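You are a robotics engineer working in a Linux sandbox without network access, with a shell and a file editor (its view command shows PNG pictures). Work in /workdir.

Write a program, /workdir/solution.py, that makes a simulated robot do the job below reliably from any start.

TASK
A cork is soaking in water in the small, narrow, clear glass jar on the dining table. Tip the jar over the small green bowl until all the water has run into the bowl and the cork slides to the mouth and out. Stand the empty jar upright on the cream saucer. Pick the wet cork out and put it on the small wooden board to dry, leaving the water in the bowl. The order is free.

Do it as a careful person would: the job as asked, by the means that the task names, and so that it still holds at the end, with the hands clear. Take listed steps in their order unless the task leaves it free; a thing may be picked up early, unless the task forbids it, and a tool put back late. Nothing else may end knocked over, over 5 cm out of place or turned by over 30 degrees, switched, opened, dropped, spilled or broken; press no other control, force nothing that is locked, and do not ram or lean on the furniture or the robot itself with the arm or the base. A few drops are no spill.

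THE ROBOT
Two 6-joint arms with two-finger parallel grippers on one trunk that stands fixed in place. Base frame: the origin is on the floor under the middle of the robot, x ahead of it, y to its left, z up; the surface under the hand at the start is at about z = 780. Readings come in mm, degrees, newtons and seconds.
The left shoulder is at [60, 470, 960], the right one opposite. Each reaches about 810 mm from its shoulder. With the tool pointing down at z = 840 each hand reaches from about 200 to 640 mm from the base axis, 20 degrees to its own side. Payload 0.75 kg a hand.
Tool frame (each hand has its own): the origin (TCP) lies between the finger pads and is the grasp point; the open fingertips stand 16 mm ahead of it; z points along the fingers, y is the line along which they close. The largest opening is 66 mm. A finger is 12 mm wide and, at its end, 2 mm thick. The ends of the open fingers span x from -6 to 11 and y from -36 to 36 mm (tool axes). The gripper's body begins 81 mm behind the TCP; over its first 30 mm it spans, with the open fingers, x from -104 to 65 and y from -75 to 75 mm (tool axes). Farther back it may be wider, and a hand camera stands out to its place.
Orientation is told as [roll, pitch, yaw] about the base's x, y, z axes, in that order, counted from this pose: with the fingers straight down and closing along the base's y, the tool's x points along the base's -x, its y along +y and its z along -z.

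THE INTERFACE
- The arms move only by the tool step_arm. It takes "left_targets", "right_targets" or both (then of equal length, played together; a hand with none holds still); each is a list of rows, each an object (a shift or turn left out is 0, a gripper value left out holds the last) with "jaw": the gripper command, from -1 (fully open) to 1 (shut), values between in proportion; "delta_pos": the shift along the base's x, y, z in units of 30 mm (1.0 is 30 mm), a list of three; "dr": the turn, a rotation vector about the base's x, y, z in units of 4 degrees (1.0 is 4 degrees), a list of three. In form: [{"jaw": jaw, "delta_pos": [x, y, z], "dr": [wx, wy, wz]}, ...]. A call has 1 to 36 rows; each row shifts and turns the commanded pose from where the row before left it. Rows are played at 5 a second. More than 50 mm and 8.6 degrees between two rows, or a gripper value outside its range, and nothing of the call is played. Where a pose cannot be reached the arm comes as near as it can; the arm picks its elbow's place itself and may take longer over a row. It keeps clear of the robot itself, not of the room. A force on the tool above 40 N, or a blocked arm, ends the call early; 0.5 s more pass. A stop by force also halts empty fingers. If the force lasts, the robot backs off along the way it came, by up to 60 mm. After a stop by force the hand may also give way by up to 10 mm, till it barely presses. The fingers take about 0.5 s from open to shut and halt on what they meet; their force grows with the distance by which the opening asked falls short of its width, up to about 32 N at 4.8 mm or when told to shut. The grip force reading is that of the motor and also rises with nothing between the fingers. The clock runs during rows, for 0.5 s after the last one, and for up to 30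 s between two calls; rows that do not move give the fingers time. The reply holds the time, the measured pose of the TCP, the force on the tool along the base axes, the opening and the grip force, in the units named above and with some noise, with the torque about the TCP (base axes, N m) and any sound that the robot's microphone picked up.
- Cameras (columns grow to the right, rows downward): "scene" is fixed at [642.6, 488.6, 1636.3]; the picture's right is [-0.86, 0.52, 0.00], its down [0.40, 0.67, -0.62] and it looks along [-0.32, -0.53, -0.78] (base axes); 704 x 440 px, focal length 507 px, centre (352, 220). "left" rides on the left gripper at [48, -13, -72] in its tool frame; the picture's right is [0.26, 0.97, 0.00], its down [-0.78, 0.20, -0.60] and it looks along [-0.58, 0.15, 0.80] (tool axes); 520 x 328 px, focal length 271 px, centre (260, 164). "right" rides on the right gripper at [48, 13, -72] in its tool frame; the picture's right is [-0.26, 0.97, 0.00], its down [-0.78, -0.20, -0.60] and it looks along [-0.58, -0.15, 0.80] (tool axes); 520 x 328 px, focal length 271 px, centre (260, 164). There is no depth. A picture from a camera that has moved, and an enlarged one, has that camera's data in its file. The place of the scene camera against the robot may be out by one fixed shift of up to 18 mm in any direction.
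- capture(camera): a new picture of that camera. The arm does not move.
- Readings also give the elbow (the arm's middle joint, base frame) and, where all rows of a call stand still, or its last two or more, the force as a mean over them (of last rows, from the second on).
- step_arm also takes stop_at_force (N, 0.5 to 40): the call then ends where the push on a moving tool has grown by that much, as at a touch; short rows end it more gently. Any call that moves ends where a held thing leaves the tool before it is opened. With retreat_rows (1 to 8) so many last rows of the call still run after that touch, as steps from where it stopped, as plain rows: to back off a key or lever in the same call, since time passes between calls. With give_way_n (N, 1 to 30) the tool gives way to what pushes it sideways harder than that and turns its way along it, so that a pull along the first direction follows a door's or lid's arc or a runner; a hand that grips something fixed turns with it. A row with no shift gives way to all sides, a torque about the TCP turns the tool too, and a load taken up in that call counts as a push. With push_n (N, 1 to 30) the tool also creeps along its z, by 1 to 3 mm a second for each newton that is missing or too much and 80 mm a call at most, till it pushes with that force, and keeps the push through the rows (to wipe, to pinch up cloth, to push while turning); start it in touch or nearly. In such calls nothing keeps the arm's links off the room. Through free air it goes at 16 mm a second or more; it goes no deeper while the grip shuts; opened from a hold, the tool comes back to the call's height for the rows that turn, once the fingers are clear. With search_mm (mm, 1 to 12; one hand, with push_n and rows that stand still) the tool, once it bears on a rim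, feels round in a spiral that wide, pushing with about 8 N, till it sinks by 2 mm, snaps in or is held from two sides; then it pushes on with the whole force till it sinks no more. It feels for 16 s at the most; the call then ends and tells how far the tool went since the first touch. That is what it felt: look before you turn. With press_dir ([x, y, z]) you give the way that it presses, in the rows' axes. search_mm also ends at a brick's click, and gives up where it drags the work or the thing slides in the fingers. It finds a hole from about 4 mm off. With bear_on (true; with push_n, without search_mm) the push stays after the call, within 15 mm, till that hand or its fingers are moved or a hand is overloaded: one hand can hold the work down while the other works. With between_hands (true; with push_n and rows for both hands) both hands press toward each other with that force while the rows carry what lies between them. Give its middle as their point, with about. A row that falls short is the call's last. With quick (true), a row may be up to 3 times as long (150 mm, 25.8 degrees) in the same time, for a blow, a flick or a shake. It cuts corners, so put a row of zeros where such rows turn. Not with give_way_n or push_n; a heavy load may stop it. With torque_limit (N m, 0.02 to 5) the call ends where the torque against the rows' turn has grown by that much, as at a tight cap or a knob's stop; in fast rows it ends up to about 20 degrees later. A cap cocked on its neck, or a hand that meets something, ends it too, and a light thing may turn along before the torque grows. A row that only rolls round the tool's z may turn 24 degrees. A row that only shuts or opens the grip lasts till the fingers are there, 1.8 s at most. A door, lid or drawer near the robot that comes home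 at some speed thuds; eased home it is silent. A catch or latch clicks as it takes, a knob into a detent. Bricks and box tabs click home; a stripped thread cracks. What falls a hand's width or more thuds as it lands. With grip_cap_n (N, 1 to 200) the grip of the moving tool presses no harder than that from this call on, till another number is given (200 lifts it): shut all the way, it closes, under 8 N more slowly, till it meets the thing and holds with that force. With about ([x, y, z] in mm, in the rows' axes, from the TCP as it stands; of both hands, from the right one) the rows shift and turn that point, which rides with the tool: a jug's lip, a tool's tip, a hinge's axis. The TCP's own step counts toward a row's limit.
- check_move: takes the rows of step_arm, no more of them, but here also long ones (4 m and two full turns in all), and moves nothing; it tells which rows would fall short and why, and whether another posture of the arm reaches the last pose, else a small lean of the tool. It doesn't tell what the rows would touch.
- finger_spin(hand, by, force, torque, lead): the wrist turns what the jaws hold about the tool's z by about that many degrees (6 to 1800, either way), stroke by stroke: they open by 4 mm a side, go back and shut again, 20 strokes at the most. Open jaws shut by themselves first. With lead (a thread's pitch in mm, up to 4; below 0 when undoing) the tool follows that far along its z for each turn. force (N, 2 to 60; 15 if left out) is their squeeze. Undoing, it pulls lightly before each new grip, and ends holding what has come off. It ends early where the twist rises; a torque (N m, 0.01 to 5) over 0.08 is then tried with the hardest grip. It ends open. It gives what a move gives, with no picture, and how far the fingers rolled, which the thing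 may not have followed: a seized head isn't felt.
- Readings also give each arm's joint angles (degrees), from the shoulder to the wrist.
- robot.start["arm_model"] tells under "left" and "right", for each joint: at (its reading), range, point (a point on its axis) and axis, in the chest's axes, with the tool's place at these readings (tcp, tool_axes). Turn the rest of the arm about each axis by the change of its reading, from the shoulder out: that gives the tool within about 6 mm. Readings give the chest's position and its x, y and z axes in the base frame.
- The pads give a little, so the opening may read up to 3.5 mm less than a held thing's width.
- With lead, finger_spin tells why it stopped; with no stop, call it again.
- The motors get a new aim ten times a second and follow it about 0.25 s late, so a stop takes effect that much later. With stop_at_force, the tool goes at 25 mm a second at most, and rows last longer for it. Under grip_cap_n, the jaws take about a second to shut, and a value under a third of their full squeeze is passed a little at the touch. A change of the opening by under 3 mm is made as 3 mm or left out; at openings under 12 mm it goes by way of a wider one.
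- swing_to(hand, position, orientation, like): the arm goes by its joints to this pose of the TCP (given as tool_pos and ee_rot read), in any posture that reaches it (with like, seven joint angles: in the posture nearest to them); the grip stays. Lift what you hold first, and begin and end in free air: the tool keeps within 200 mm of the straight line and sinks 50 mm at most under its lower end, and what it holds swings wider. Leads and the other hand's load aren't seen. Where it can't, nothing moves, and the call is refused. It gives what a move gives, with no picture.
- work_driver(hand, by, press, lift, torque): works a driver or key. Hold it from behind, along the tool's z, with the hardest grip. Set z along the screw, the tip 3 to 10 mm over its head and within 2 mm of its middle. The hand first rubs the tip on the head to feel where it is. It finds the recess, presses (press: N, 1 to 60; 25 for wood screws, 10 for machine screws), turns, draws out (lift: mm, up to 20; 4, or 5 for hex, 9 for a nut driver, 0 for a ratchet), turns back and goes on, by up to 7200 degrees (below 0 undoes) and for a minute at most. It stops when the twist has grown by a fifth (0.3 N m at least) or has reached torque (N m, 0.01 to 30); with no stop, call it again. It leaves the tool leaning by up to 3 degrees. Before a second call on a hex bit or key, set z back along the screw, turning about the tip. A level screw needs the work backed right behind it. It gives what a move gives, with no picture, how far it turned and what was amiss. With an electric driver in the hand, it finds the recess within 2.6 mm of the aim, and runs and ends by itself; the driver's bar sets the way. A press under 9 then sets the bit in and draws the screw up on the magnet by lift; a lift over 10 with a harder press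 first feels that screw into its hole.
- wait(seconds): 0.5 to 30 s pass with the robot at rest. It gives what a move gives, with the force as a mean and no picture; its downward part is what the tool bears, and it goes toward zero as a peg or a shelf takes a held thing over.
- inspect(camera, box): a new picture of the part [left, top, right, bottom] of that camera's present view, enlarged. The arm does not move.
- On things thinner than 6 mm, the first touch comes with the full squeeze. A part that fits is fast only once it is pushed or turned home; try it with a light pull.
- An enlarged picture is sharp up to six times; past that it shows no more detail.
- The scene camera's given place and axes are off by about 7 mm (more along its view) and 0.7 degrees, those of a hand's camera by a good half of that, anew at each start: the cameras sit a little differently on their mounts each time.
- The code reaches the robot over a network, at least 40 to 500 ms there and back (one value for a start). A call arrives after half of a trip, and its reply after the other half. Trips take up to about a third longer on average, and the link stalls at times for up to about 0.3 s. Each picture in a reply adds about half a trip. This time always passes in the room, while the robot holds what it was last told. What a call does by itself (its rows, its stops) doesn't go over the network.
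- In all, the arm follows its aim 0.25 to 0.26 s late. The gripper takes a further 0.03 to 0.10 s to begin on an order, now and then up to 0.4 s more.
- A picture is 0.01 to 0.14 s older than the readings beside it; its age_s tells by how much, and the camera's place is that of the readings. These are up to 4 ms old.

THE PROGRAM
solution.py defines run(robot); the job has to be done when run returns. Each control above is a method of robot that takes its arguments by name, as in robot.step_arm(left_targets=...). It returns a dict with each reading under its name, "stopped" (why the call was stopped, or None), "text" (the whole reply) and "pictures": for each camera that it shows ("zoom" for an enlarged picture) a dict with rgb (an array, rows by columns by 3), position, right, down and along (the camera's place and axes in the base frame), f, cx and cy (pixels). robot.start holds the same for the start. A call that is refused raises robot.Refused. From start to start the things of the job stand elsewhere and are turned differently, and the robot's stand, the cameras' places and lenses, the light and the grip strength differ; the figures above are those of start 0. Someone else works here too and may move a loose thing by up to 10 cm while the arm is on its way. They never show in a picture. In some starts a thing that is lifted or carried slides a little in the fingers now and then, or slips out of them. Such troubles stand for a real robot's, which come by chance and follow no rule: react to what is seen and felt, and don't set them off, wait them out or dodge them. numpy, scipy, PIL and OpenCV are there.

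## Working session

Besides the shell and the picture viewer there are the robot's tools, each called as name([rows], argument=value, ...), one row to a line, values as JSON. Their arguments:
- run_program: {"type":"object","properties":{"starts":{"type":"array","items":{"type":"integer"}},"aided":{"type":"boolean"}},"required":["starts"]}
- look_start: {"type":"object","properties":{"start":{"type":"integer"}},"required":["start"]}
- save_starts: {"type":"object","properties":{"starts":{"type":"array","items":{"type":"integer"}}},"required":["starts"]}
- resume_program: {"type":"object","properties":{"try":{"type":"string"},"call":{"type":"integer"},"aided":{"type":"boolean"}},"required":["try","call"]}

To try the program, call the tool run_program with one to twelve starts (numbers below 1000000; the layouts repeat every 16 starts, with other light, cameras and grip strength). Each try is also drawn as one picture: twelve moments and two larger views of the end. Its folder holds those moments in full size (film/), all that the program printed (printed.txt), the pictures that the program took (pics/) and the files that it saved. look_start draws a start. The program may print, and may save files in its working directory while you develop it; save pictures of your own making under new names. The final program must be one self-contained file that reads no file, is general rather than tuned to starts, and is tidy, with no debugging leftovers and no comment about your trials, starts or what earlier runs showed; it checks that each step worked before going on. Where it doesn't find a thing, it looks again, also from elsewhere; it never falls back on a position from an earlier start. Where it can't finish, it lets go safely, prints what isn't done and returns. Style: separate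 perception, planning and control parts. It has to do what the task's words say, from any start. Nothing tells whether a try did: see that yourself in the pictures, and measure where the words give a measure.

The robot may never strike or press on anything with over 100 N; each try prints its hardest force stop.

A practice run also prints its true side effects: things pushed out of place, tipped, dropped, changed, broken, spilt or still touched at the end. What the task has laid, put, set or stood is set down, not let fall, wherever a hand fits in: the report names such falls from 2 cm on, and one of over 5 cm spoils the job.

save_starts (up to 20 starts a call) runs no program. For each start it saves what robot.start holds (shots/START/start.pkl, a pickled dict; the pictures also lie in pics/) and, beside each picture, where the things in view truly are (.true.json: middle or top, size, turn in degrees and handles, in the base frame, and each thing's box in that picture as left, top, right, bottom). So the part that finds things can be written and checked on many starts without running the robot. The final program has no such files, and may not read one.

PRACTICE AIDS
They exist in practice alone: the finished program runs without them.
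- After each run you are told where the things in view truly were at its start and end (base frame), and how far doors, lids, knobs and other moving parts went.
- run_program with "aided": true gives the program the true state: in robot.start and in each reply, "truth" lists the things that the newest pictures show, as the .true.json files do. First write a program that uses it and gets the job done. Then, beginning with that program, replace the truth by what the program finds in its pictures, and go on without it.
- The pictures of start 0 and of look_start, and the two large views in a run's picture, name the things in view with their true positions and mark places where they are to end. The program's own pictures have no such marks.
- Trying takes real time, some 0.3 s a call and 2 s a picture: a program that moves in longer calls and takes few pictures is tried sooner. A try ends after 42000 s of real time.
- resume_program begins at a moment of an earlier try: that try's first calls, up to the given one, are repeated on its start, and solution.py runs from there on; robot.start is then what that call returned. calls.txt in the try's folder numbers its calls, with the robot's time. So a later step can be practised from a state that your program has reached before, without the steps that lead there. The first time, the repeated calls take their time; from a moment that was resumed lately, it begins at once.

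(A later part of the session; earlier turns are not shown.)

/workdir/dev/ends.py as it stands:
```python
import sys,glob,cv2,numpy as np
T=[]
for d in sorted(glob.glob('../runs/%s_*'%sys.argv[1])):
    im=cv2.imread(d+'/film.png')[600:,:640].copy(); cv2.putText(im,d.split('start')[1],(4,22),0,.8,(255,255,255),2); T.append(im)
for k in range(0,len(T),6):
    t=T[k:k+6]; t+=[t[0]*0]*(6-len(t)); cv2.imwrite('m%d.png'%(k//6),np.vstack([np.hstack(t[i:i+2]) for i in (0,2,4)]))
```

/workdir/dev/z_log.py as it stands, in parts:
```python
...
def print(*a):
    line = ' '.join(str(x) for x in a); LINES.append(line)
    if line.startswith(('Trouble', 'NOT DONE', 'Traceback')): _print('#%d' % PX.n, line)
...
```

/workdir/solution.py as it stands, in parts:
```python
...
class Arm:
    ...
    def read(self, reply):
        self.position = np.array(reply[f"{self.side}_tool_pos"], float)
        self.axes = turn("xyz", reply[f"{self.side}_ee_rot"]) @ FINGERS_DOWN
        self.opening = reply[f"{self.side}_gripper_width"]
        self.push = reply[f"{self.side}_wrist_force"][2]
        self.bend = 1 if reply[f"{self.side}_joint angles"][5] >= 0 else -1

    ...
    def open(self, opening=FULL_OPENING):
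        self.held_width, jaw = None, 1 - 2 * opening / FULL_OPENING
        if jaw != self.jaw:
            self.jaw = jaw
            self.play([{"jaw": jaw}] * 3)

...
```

View /workdir/dev/m0.png

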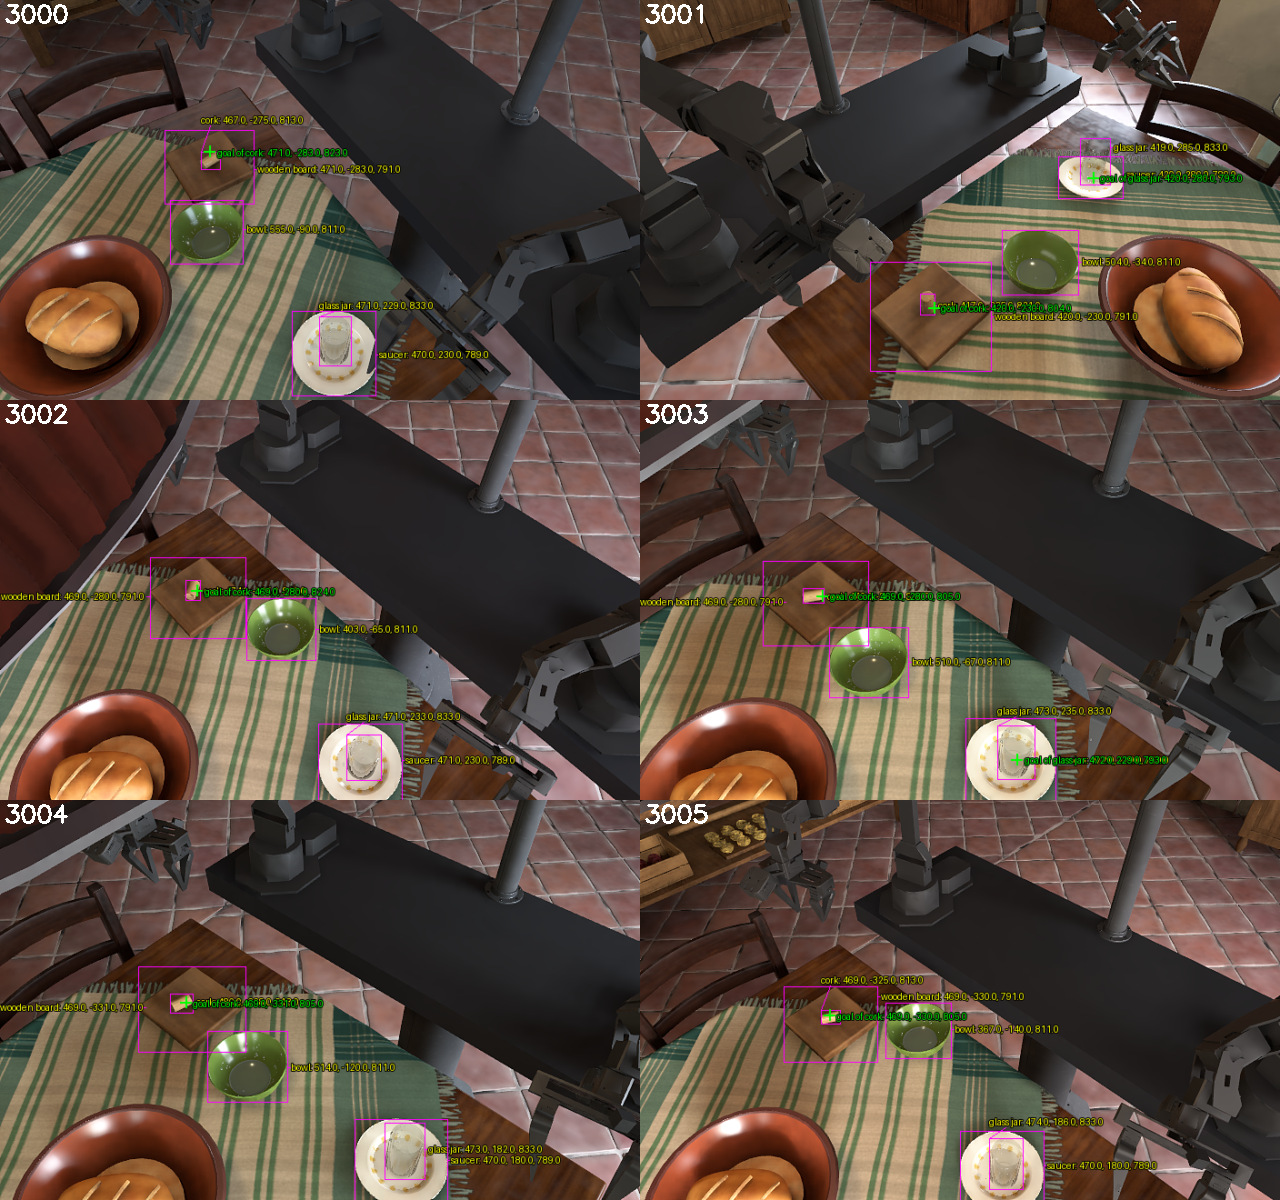

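View /workdir/dev/m1.png

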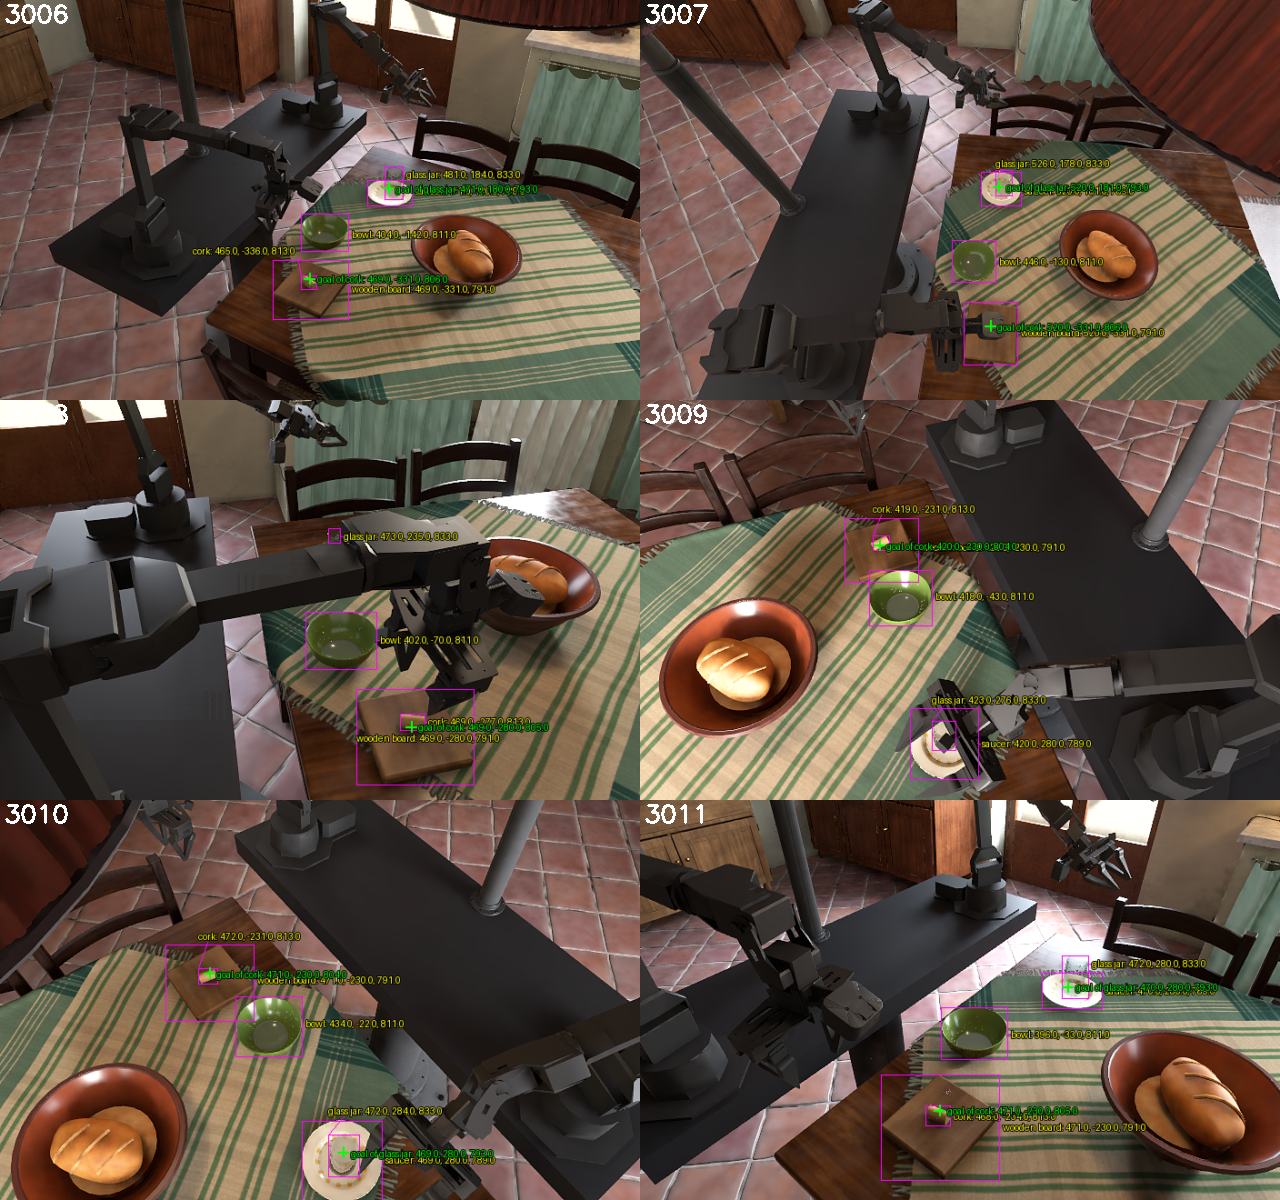

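run_program(starts=[3012,3013,3014,3015,3016,3017,3018,3019,3020,3021,3022,3023])

```text
start 3012: the program ran to its end; ended at 153 s after 87 calls; force stops 0; side effects: none; picture: runs/034_start3012/film.png
truly, at the start (base frame, mm): glass jar middle [420.0, 70.0, 828.0], turned -90.0 degrees; bowl middle [401.0, -67.0, 812.0], turned 80.0 degrees; saucer middle [420.0, 230.0, 789.0], turned -90.0 degrees; wooden board middle [420.0, -280.0, 791.0], turned -90.0 degrees
truly, at the end (base frame, mm): glass jar middle [420.0, 234.0, 833.0], turned -75.0 degrees; bowl middle [400.0, -67.0, 811.0], turned 80.0 degrees; saucer middle [420.0, 230.0, 789.0], turned -90.0 degrees; cork middle [418.0, -281.0, 813.0], turned 158.0 degrees; wooden board middle [419.0, -281.0, 791.0], turned -90.0 degrees
Done: pour the water and the cork into the bowl.
Done: stand the jar on the saucer.
Done: clear the left hand.
Done: put the cork on the board.
Done: clear the right hand.

start 3013: the program ran to its end; ended at 135 s after 85 calls; force stops 0; side effects: none; picture: runs/034_start3013/film.png
truly, at the start (base frame, mm): glass jar middle [420.0, 70.0, 828.0], turned -90.0 degrees; bowl middle [354.0, -65.0, 812.0], turned -61.0 degrees; saucer middle [420.0, 230.0, 789.0], turned -90.0 degrees; wooden board middle [420.0, -280.0, 791.0], turned -90.0 degrees
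truly, at the end (base frame, mm): glass jar middle [417.0, 232.0, 833.0], turned -76.0 degrees; bowl middle [354.0, -65.0, 811.0], turned -61.0 degrees; saucer middle [420.0, 230.0, 789.0], turned -90.0 degrees; cork middle [420.0, -280.0, 812.0], turned 105.0 degrees; wooden board middle [420.0, -280.0, 791.0], turned -90.0 degrees
Done: pour the water and the cork into the bowl.
Done: stand the jar on the saucer.
Done: clear the left hand.
Done: put the cork on the board.
Done: clear the right hand.

start 3014: the program ran to its end; ended at 137 s after 86 calls; force stops 0; side effects: none; picture: runs/034_start3014/film.png
truly, at the start (base frame, mm): glass jar middle [420.0, 70.0, 828.0], turned -90.0 degrees; bowl middle [404.0, -85.0, 812.0], turned -167.0 degrees; saucer middle [420.0, 230.0, 789.0], turned -90.0 degrees; cork middle [420.0, 70.0, 809.0], turned -96.0 degrees; wooden board middle [420.0, -280.0, 791.0], turned -90.0 degrees
truly, at the end (base frame, mm): glass jar middle [419.0, 236.0, 833.0], turned -76.0 degrees; bowl middle [404.0, -85.0, 811.0], turned -167.0 degrees; saucer middle [420.0, 230.0, 789.0], turned -90.0 degrees; cork middle [421.0, -282.0, 812.0], turned 76.0 degrees; wooden board middle [420.0, -280.0, 791.0], turned -90.0 degrees
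Done: pour the water and the cork into the bowl.
Done: stand the jar on the saucer.
Done: clear the left hand.
Done: put the cork on the board.
Done: clear the right hand.

start 3015: the program ran to its end; ended at 138 s after 83 calls; force stops 0; side effects: none; picture: runs/034_start3015/film.png
truly, at the start (base frame, mm): glass jar middle [470.0, 20.0, 828.0], turned -90.0 degrees; bowl middle [400.0, -109.0, 812.0], turned -3.0 degrees; saucer middle [470.0, 180.0, 789.0], turned -90.0 degrees; cork middle [470.0, 20.0, 811.0], turned -90.0 degrees; wooden board middle [470.0, -330.0, 791.0], turned -90.0 degrees
truly, at the end (base frame, mm): glass jar middle [465.0, 181.0, 833.0], turned -80.0 degrees; bowl middle [400.0, -109.0, 812.0], turned -2.0 degrees; saucer middle [469.0, 180.0, 789.0], turned -90.0 degrees; cork middle [470.0, -336.0, 813.0], turned 130.0 degrees; wooden board middle [470.0, -330.0, 791.0], turned -90.0 degrees
Done: pour the water and the cork into the bowl.
Done: stand the jar on the saucer.
Done: clear the left hand.
Done: put the cork on the board.
Done: clear the right hand.

start 3016: the program ran to its end; ended at 139 s after 84 calls; force stops 0; side effects: none; picture: runs/034_start3016/film.png
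truly, at the start (base frame, mm): glass jar middle [470.0, 70.0, 828.0], turned -90.0 degrees; bowl middle [555.0, -90.0, 812.0], turned -13.0 degrees; saucer middle [470.0, 230.0, 789.0], turned -90.0 degrees; wooden board middle [470.0, -280.0, 791.0], turned -90.0 degrees
truly, at the end (base frame, mm): glass jar middle [473.0, 233.0, 833.0], turned -76.0 degrees; bowl middle [555.0, -90.0, 811.0], turned -13.0 degrees; saucer middle [470.0, 230.0, 789.0], turned -90.0 degrees; cork middle [471.0, -279.0, 813.0], turned 85.0 degrees; wooden board middle [469.0, -283.0, 791.0], turned -90.0 degrees
Done: pour the water and the cork into the bowl.
Done: stand the jar on the saucer.
Done: clear the left hand.
Done: put the cork on the board.
Done: clear the right hand.

start 3017: the program ran to its end; ended at 151 s after 82 calls; force stops 0; side effects: none; picture: runs/034_start3017/film.png
truly, at the start (base frame, mm): glass jar middle [420.0, 120.0, 828.0], turned -90.0 degrees; bowl middle [504.0, -34.0, 812.0], turned -136.0 degrees; saucer middle [420.0, 280.0, 789.0], turned -90.0 degrees; cork middle [420.0, 120.0, 810.0], turned -88.0 degrees; wooden board middle [420.0, -230.0, 791.0], turned -90.0 degrees
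truly, at the end (base frame, mm): glass jar middle [421.0, 282.0, 833.0], turned -73.0 degrees; bowl middle [504.0, -34.0, 811.0], turned -136.0 degrees; saucer middle [420.0, 280.0, 789.0], turned -90.0 degrees; cork middle [419.0, -232.0, 813.0], turned -118.0 degrees; wooden board middle [420.0, -231.0, 791.0], turned -90.0 degrees
Done: pour the water and the cork into the bowl.
Done: stand the jar on the saucer.
Done: clear the left hand.
Done: put the cork on the board.
Done: clear the right hand.

start 3018: the program ran to its end; ended at 133 s after 84 calls; force stops 0; side effects: none; picture: runs/034_start3018/film.png
truly, at the start (base frame, mm): glass jar middle [470.0, 70.0, 828.0], turned -90.0 degrees; bowl middle [403.0, -65.0, 812.0], turned 29.0 degrees; saucer middle [470.0, 230.0, 789.0], turned -90.0 degrees; wooden board middle [470.0, -280.0, 791.0], turned -90.0 degrees
truly, at the end (base frame, mm): glass jar middle [468.0, 234.0, 833.0], turned -77.0 degrees; bowl middle [403.0, -65.0, 811.0], turned 29.0 degrees; saucer middle [470.0, 230.0, 789.0], turned -90.0 degrees; cork middle [459.0, -274.0, 812.0], turned 2.0 degrees; wooden board middle [467.0, -281.0, 791.0], turned -90.0 degrees
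Done: pour the water and the cork into the bowl.
Done: stand the jar on the saucer.
Done: clear the left hand.
Done: put the cork on the board.
Done: clear the right hand.

start 3019: the program ran to its end; ended at 137 s after 84 calls; force stops 0; side effects: none; picture: runs/034_start3019/film.png
truly, at the start (base frame, mm): glass jar middle [470.0, 70.0, 828.0], turned -90.0 degrees; bowl middle [510.0, -67.0, 812.0], turned 81.0 degrees; saucer middle [470.0, 230.0, 789.0], turned -90.0 degrees; wooden board middle [470.0, -280.0, 791.0], turned -90.0 degrees
truly, at the end (base frame, mm): glass jar middle [473.0, 238.0, 833.0], turned -74.0 degrees; bowl middle [510.0, -67.0, 811.0], turned 81.0 degrees; saucer middle [470.0, 230.0, 789.0], turned -90.0 degrees; cork middle [468.0, -288.0, 813.0], turned 60.0 degrees; wooden board middle [468.0, -281.0, 791.0], turned -90.0 degrees
Done: pour the water and the cork into the bowl.
Done: stand the jar on the saucer.
Done: clear the left hand.
Done: put the cork on the board.
Done: clear the right hand.

start 3020: the program ran to its end; ended at 144 s after 85 calls; force stops 0; side effects: none; picture: runs/034_start3020/film.png
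truly, at the start (base frame, mm): glass jar middle [470.0, 20.0, 828.0], turned -90.0 degrees; bowl middle [514.0, -120.0, 812.0], turned 63.0 degrees; saucer middle [470.0, 180.0, 789.0], turned -90.0 degrees; wooden board middle [470.0, -330.0, 791.0], turned -90.0 degrees
truly, at the end (base frame, mm): glass jar middle [466.0, 179.0, 833.0], turned -79.0 degrees; bowl middle [514.0, -120.0, 811.0], turned 63.0 degrees; saucer middle [470.0, 180.0, 789.0], turned -90.0 degrees; cork middle [475.0, -339.0, 813.0], turned 108.0 degrees; wooden board middle [468.0, -331.0, 791.0], turned -90.0 degrees
Done: pour the water and the cork into the bowl.
Done: stand the jar on the saucer.
Done: clear the left hand.
Done: put the cork on the board.
Done: clear the right hand.

start 3021: the program ran to its end; ended at 143 s after 90 calls; force stops 0; side effects: none; picture: runs/034_start3021/film.png
truly, at the start (base frame, mm): glass jar middle [470.0, 20.0, 828.0], turned -90.0 degrees; bowl middle [367.0, -140.0, 812.0], turned 160.0 degrees; saucer middle [470.0, 180.0, 789.0], turned -90.0 degrees; wooden board middle [470.0, -330.0, 791.0], turned -90.0 degrees
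truly, at the end (base frame, mm): glass jar middle [470.0, 187.0, 833.0], turned -77.0 degrees; bowl middle [366.0, -141.0, 811.0], turned 160.0 degrees; saucer middle [470.0, 180.0, 789.0], turned -90.0 degrees; cork middle [471.0, -335.0, 813.0], turned 87.0 degrees; wooden board middle [470.0, -330.0, 791.0], turned -90.0 degrees
Done: pour the water and the cork into the bowl.
Done: stand the jar on the saucer.
Done: clear the left hand.
Done: put the cork on the board.
Done: clear the right hand.

start 3022: the program ran to its end; ended at 138 s after 88 calls; force stops 0; side effects: none; picture: runs/034_start3022/film.png
truly, at the start (base frame, mm): glass jar middle [470.0, 20.0, 828.0], turned -90.0 degrees; bowl middle [404.0, -142.0, 811.0], turned 74.0 degrees; saucer middle [470.0, 180.0, 789.0], turned -90.0 degrees; wooden board middle [470.0, -330.0, 791.0], turned -90.0 degrees
truly, at the end (base frame, mm): glass jar middle [475.0, 187.0, 833.0], turned -77.0 degrees; bowl middle [404.0, -142.0, 811.0], turned 74.0 degrees; saucer middle [471.0, 180.0, 789.0], turned -90.0 degrees; cork middle [463.0, -335.0, 821.0], turned 81.0 degrees; wooden board middle [469.0, -331.0, 791.0], turned -90.0 degrees
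Done: pour the water and the cork into the bowl.
Done: stand the jar on the saucer.
Done: clear the left hand.
Done: put the cork on the board.
Done: clear the right hand.

start 3023: the program ran to its end; ended at 157 s after 86 calls; force stops 0; side effects: none; picture: runs/034_start3023/film.png
truly, at the start (base frame, mm): glass jar middle [520.0, 20.0, 828.0], turned -90.0 degrees; bowl middle [446.0, -130.0, 811.0], turned -119.0 degrees; saucer middle [520.0, 180.0, 789.0], turned -90.0 degrees; wooden board middle [520.0, -330.0, 791.0], turned -90.0 degrees
truly, at the end (base frame, mm): glass jar middle [524.0, 181.0, 833.0], turned -79.0 degrees; bowl middle [446.0, -130.0, 811.0], turned -119.0 degrees; saucer middle [521.0, 180.0, 789.0], turned -90.0 degrees; cork middle [510.0, -313.0, 813.0], turned 26.0 degrees; wooden board middle [519.0, -331.0, 791.0], turned -90.0 degrees
Done: pour the water and the cork into the bowl.
Done: stand the jar on the saucer.
Done: clear the left hand.
Done: put the cork on the board.
Done: clear the right hand.
```

```bash
cd /workdir/dev; python ends.py 034; cd ..; cmp solution.py runs/034_start3023/solution.py && cmp solution.py runs/033_start3000/solution.py && echo "same file as tried"; awk 'length>120' solution.py | wc -l; grep -nE "truth|pickle|open\(['\"]|import |print\(|TODO|start [0-9]" solution.py; python -m pyflakes solution.py 2>&1 | head; python - <<'E'
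import re,ast
s=open('/workdir/solution.py').read(); t=ast.parse(s)
names={n.name for n in ast.walk(t) if isinstance(n,(ast.FunctionDef,ast.ClassDef))}|{n.id for a in t.body if isinstance(a,ast.Assign) for x in a.targets for n in ast.walk(x) if isinstance(n,ast.Name)}
print('defined but unused:',[n for n in names if len(re.findall(r'\b%s\b'%n,s))<2])
E
```

```text
same file as tried
0
11:from dataclasses import dataclass, replace
13:import cv2
14:import numpy as np
15:from scipy.optimize import least_squares
16:from scipy.spatial.transform import Rotation
1183:            print(f"Trouble: {trouble}.")
1198:        print(f"{'Done' if worked else 'NOT DONE'}: {step}.")
python3.13: No module named pyflakes
defined but unused: ['__iter__', 'run', '__getitem__']
```

View /workdir/dev/m0.png

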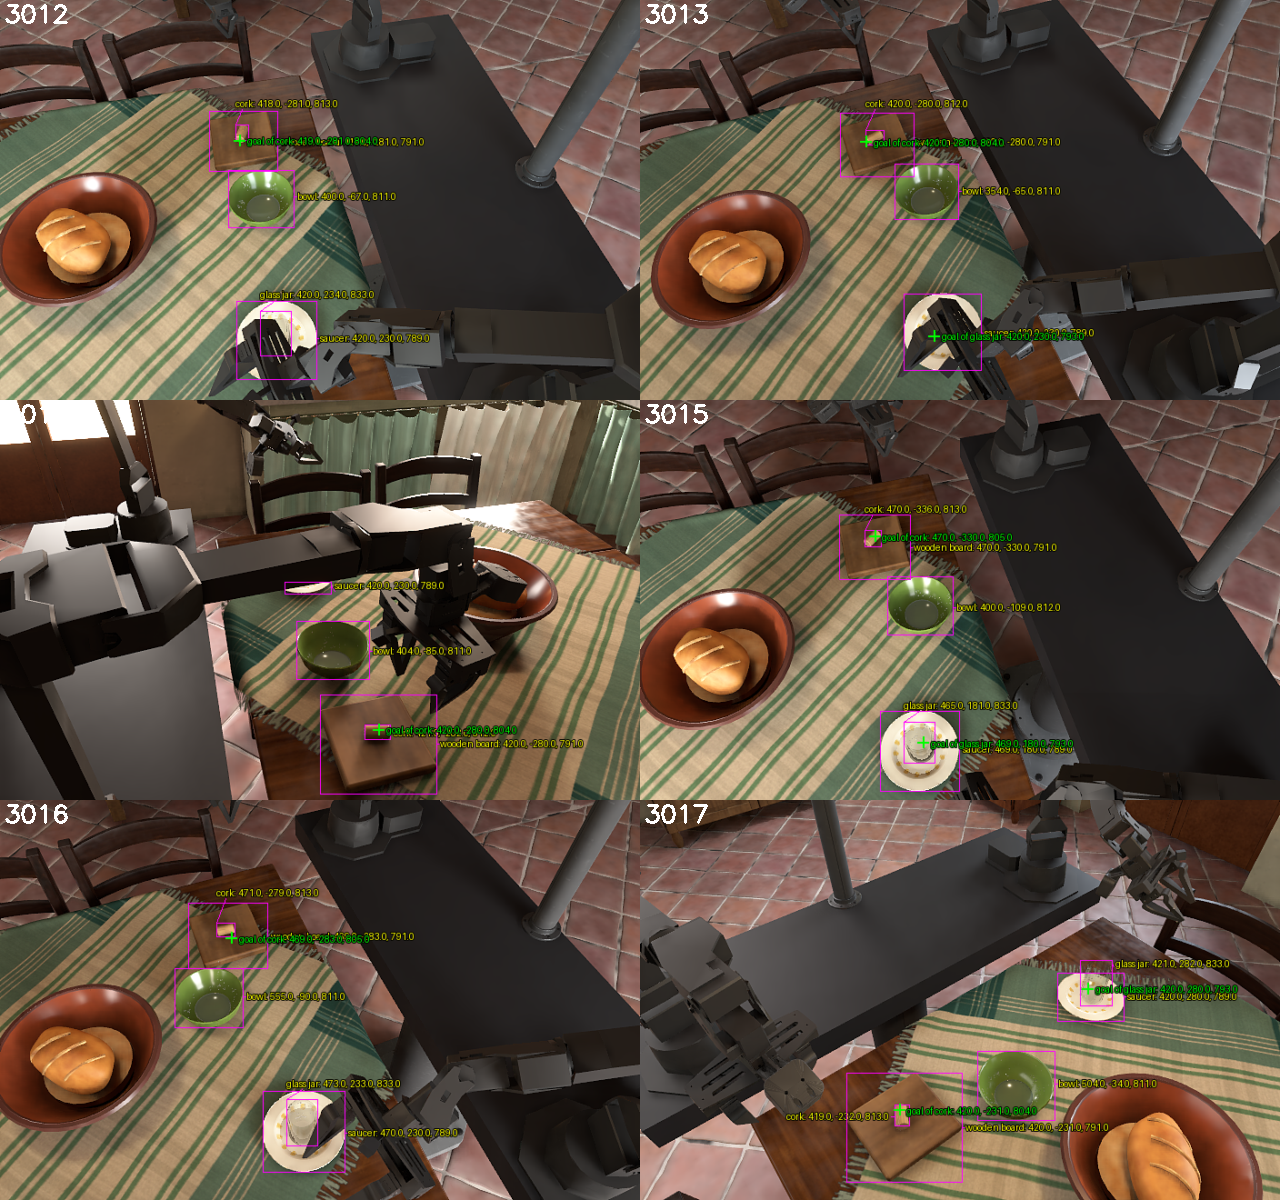

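View /workdir/dev/m1.png

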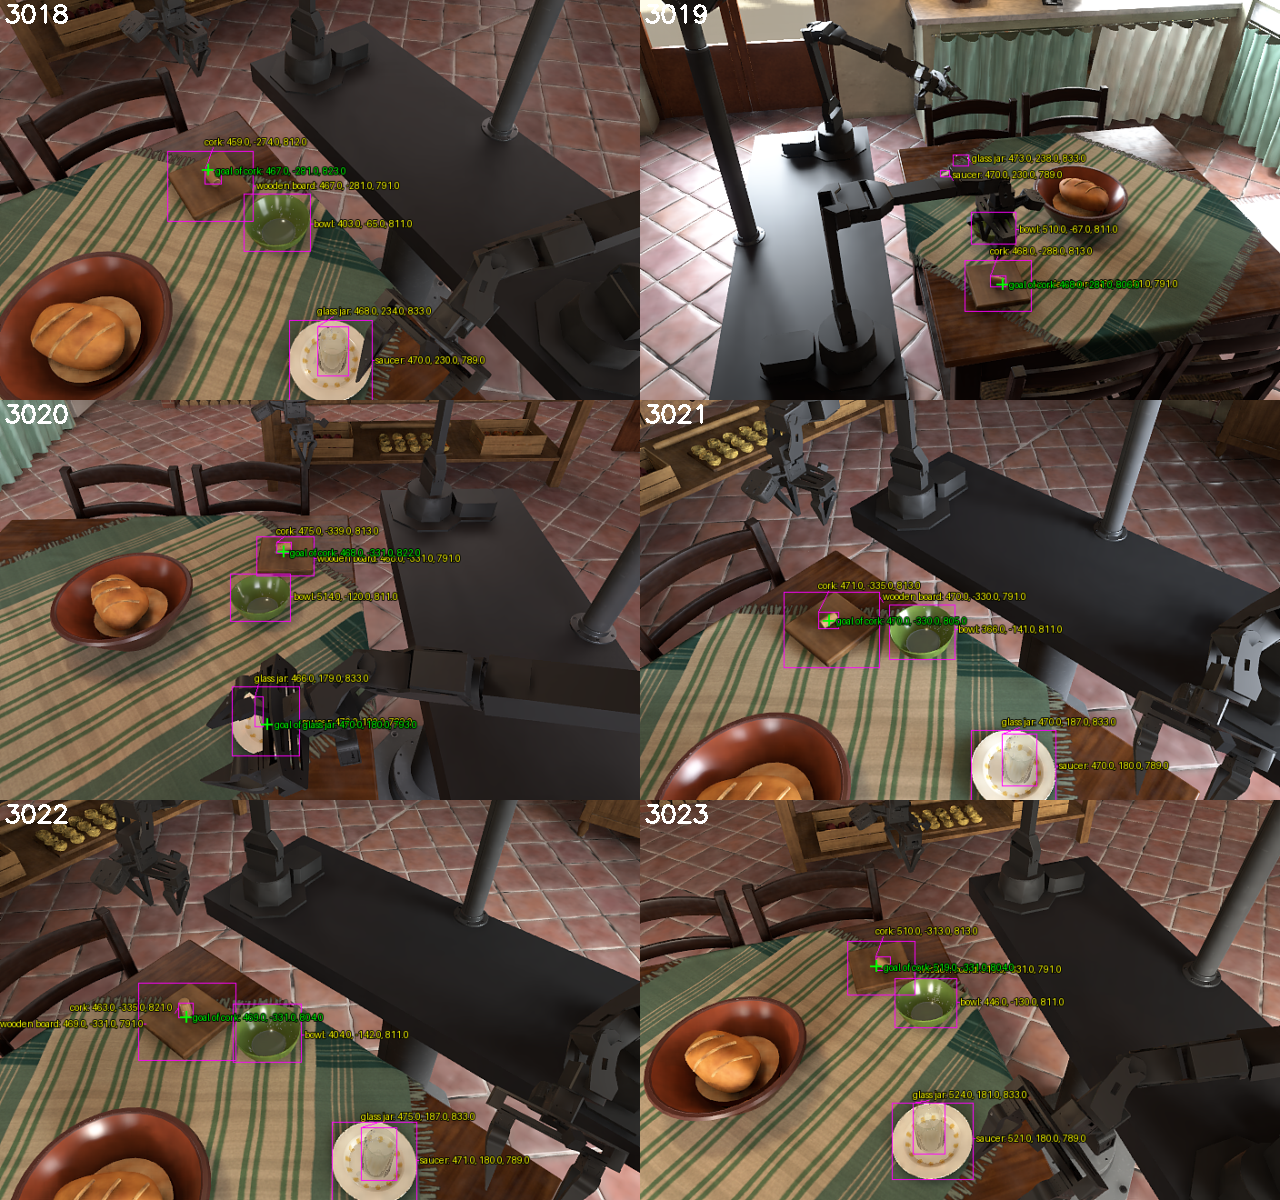

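```bash
cd /workdir/dev; cat > close.py <<'E'
import glob,cv2,numpy as np
for k,run in enumerate(('033','034')):
    T=[]
    for d in sorted(glob.glob('../runs/%s_*'%run)):
        L=sorted(glob.glob(d+'/pics/*_left.png')); R=[r for r in sorted(glob.glob(d+'/pics/*_right.png')) if r.split('/')[-1]>L[-1].split('/')[-1]]
        a=cv2.imread(L[-1])[20:280,110:410]; b=cv2.imread(R[4])[0:260,110:410]
        im=cv2.resize(np.hstack([a,b]),None,fx=.8,fy=.8,interpolation=cv2.INTER_AREA); cv2.putText(im,d.split('start')[1],(4,20),0,.7,(255,0,255),2); T.append(im)
    cv2.imwrite('m%d.png'%k,np.vstack([np.hstack(T[i:i+3]) for i in (0,3,6,9)]))
E
python close.py
```

```text
(no output)
```

View /workdir/dev/m0.png

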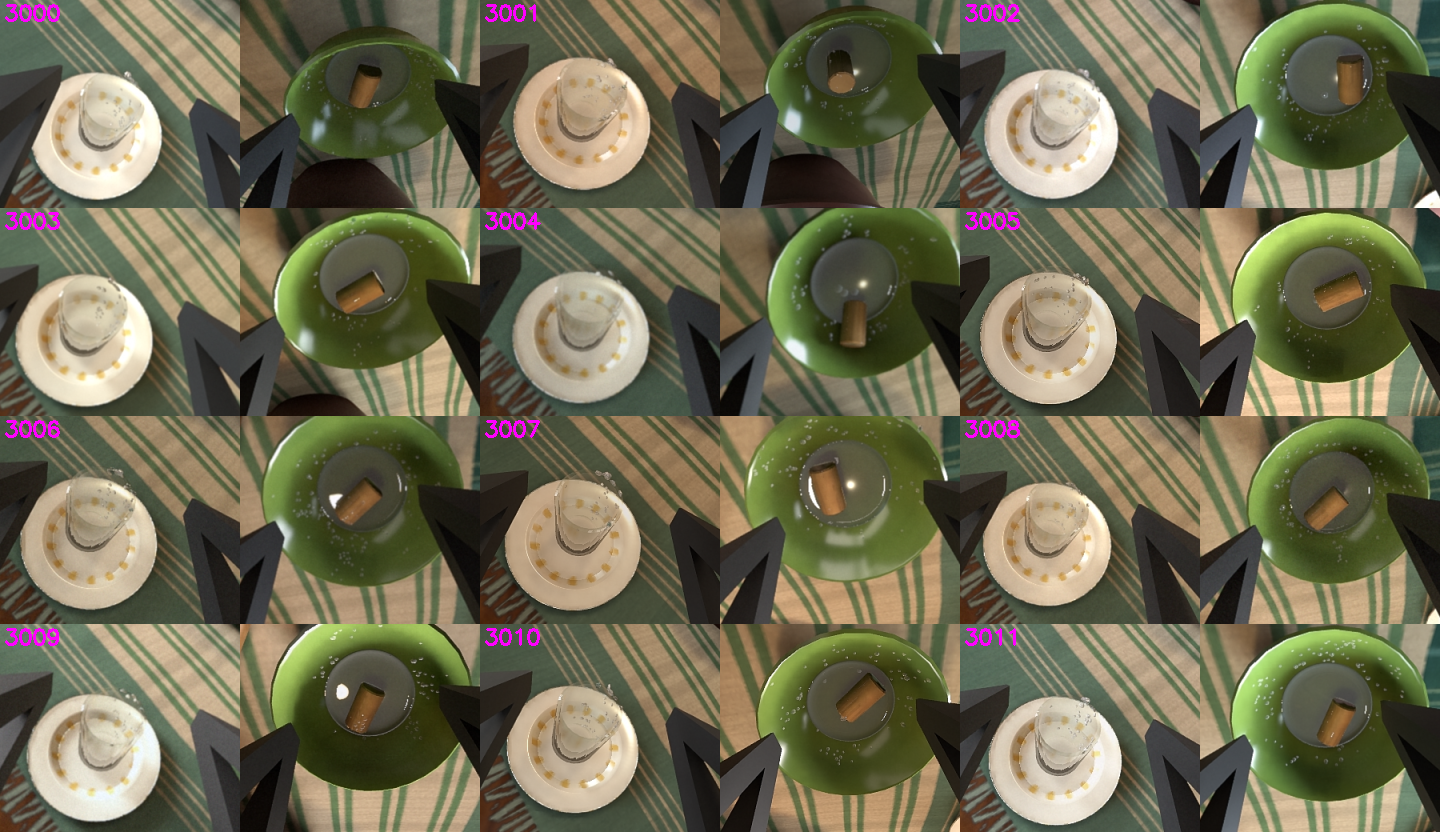

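View /workdir/dev/m1.png

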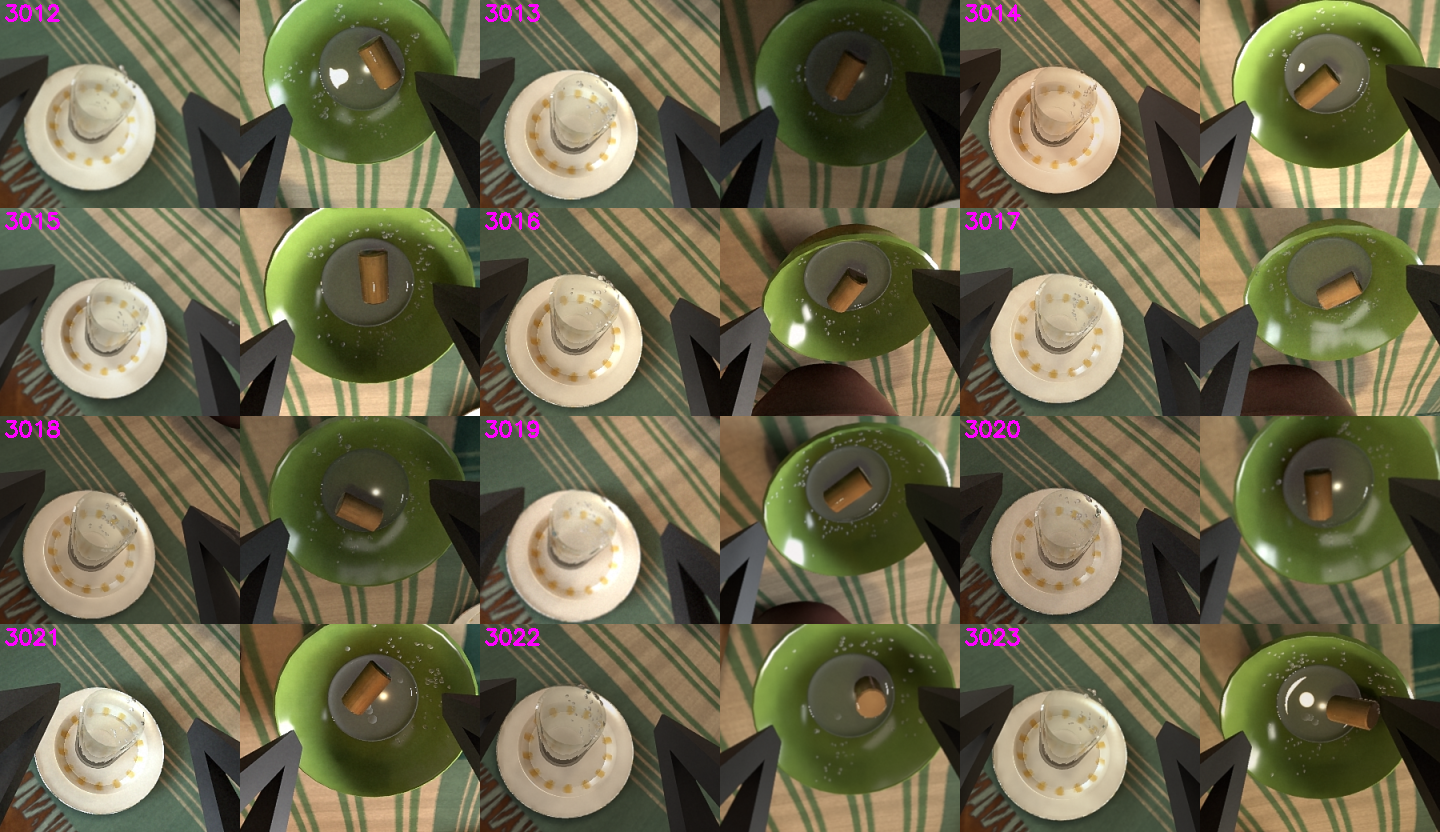

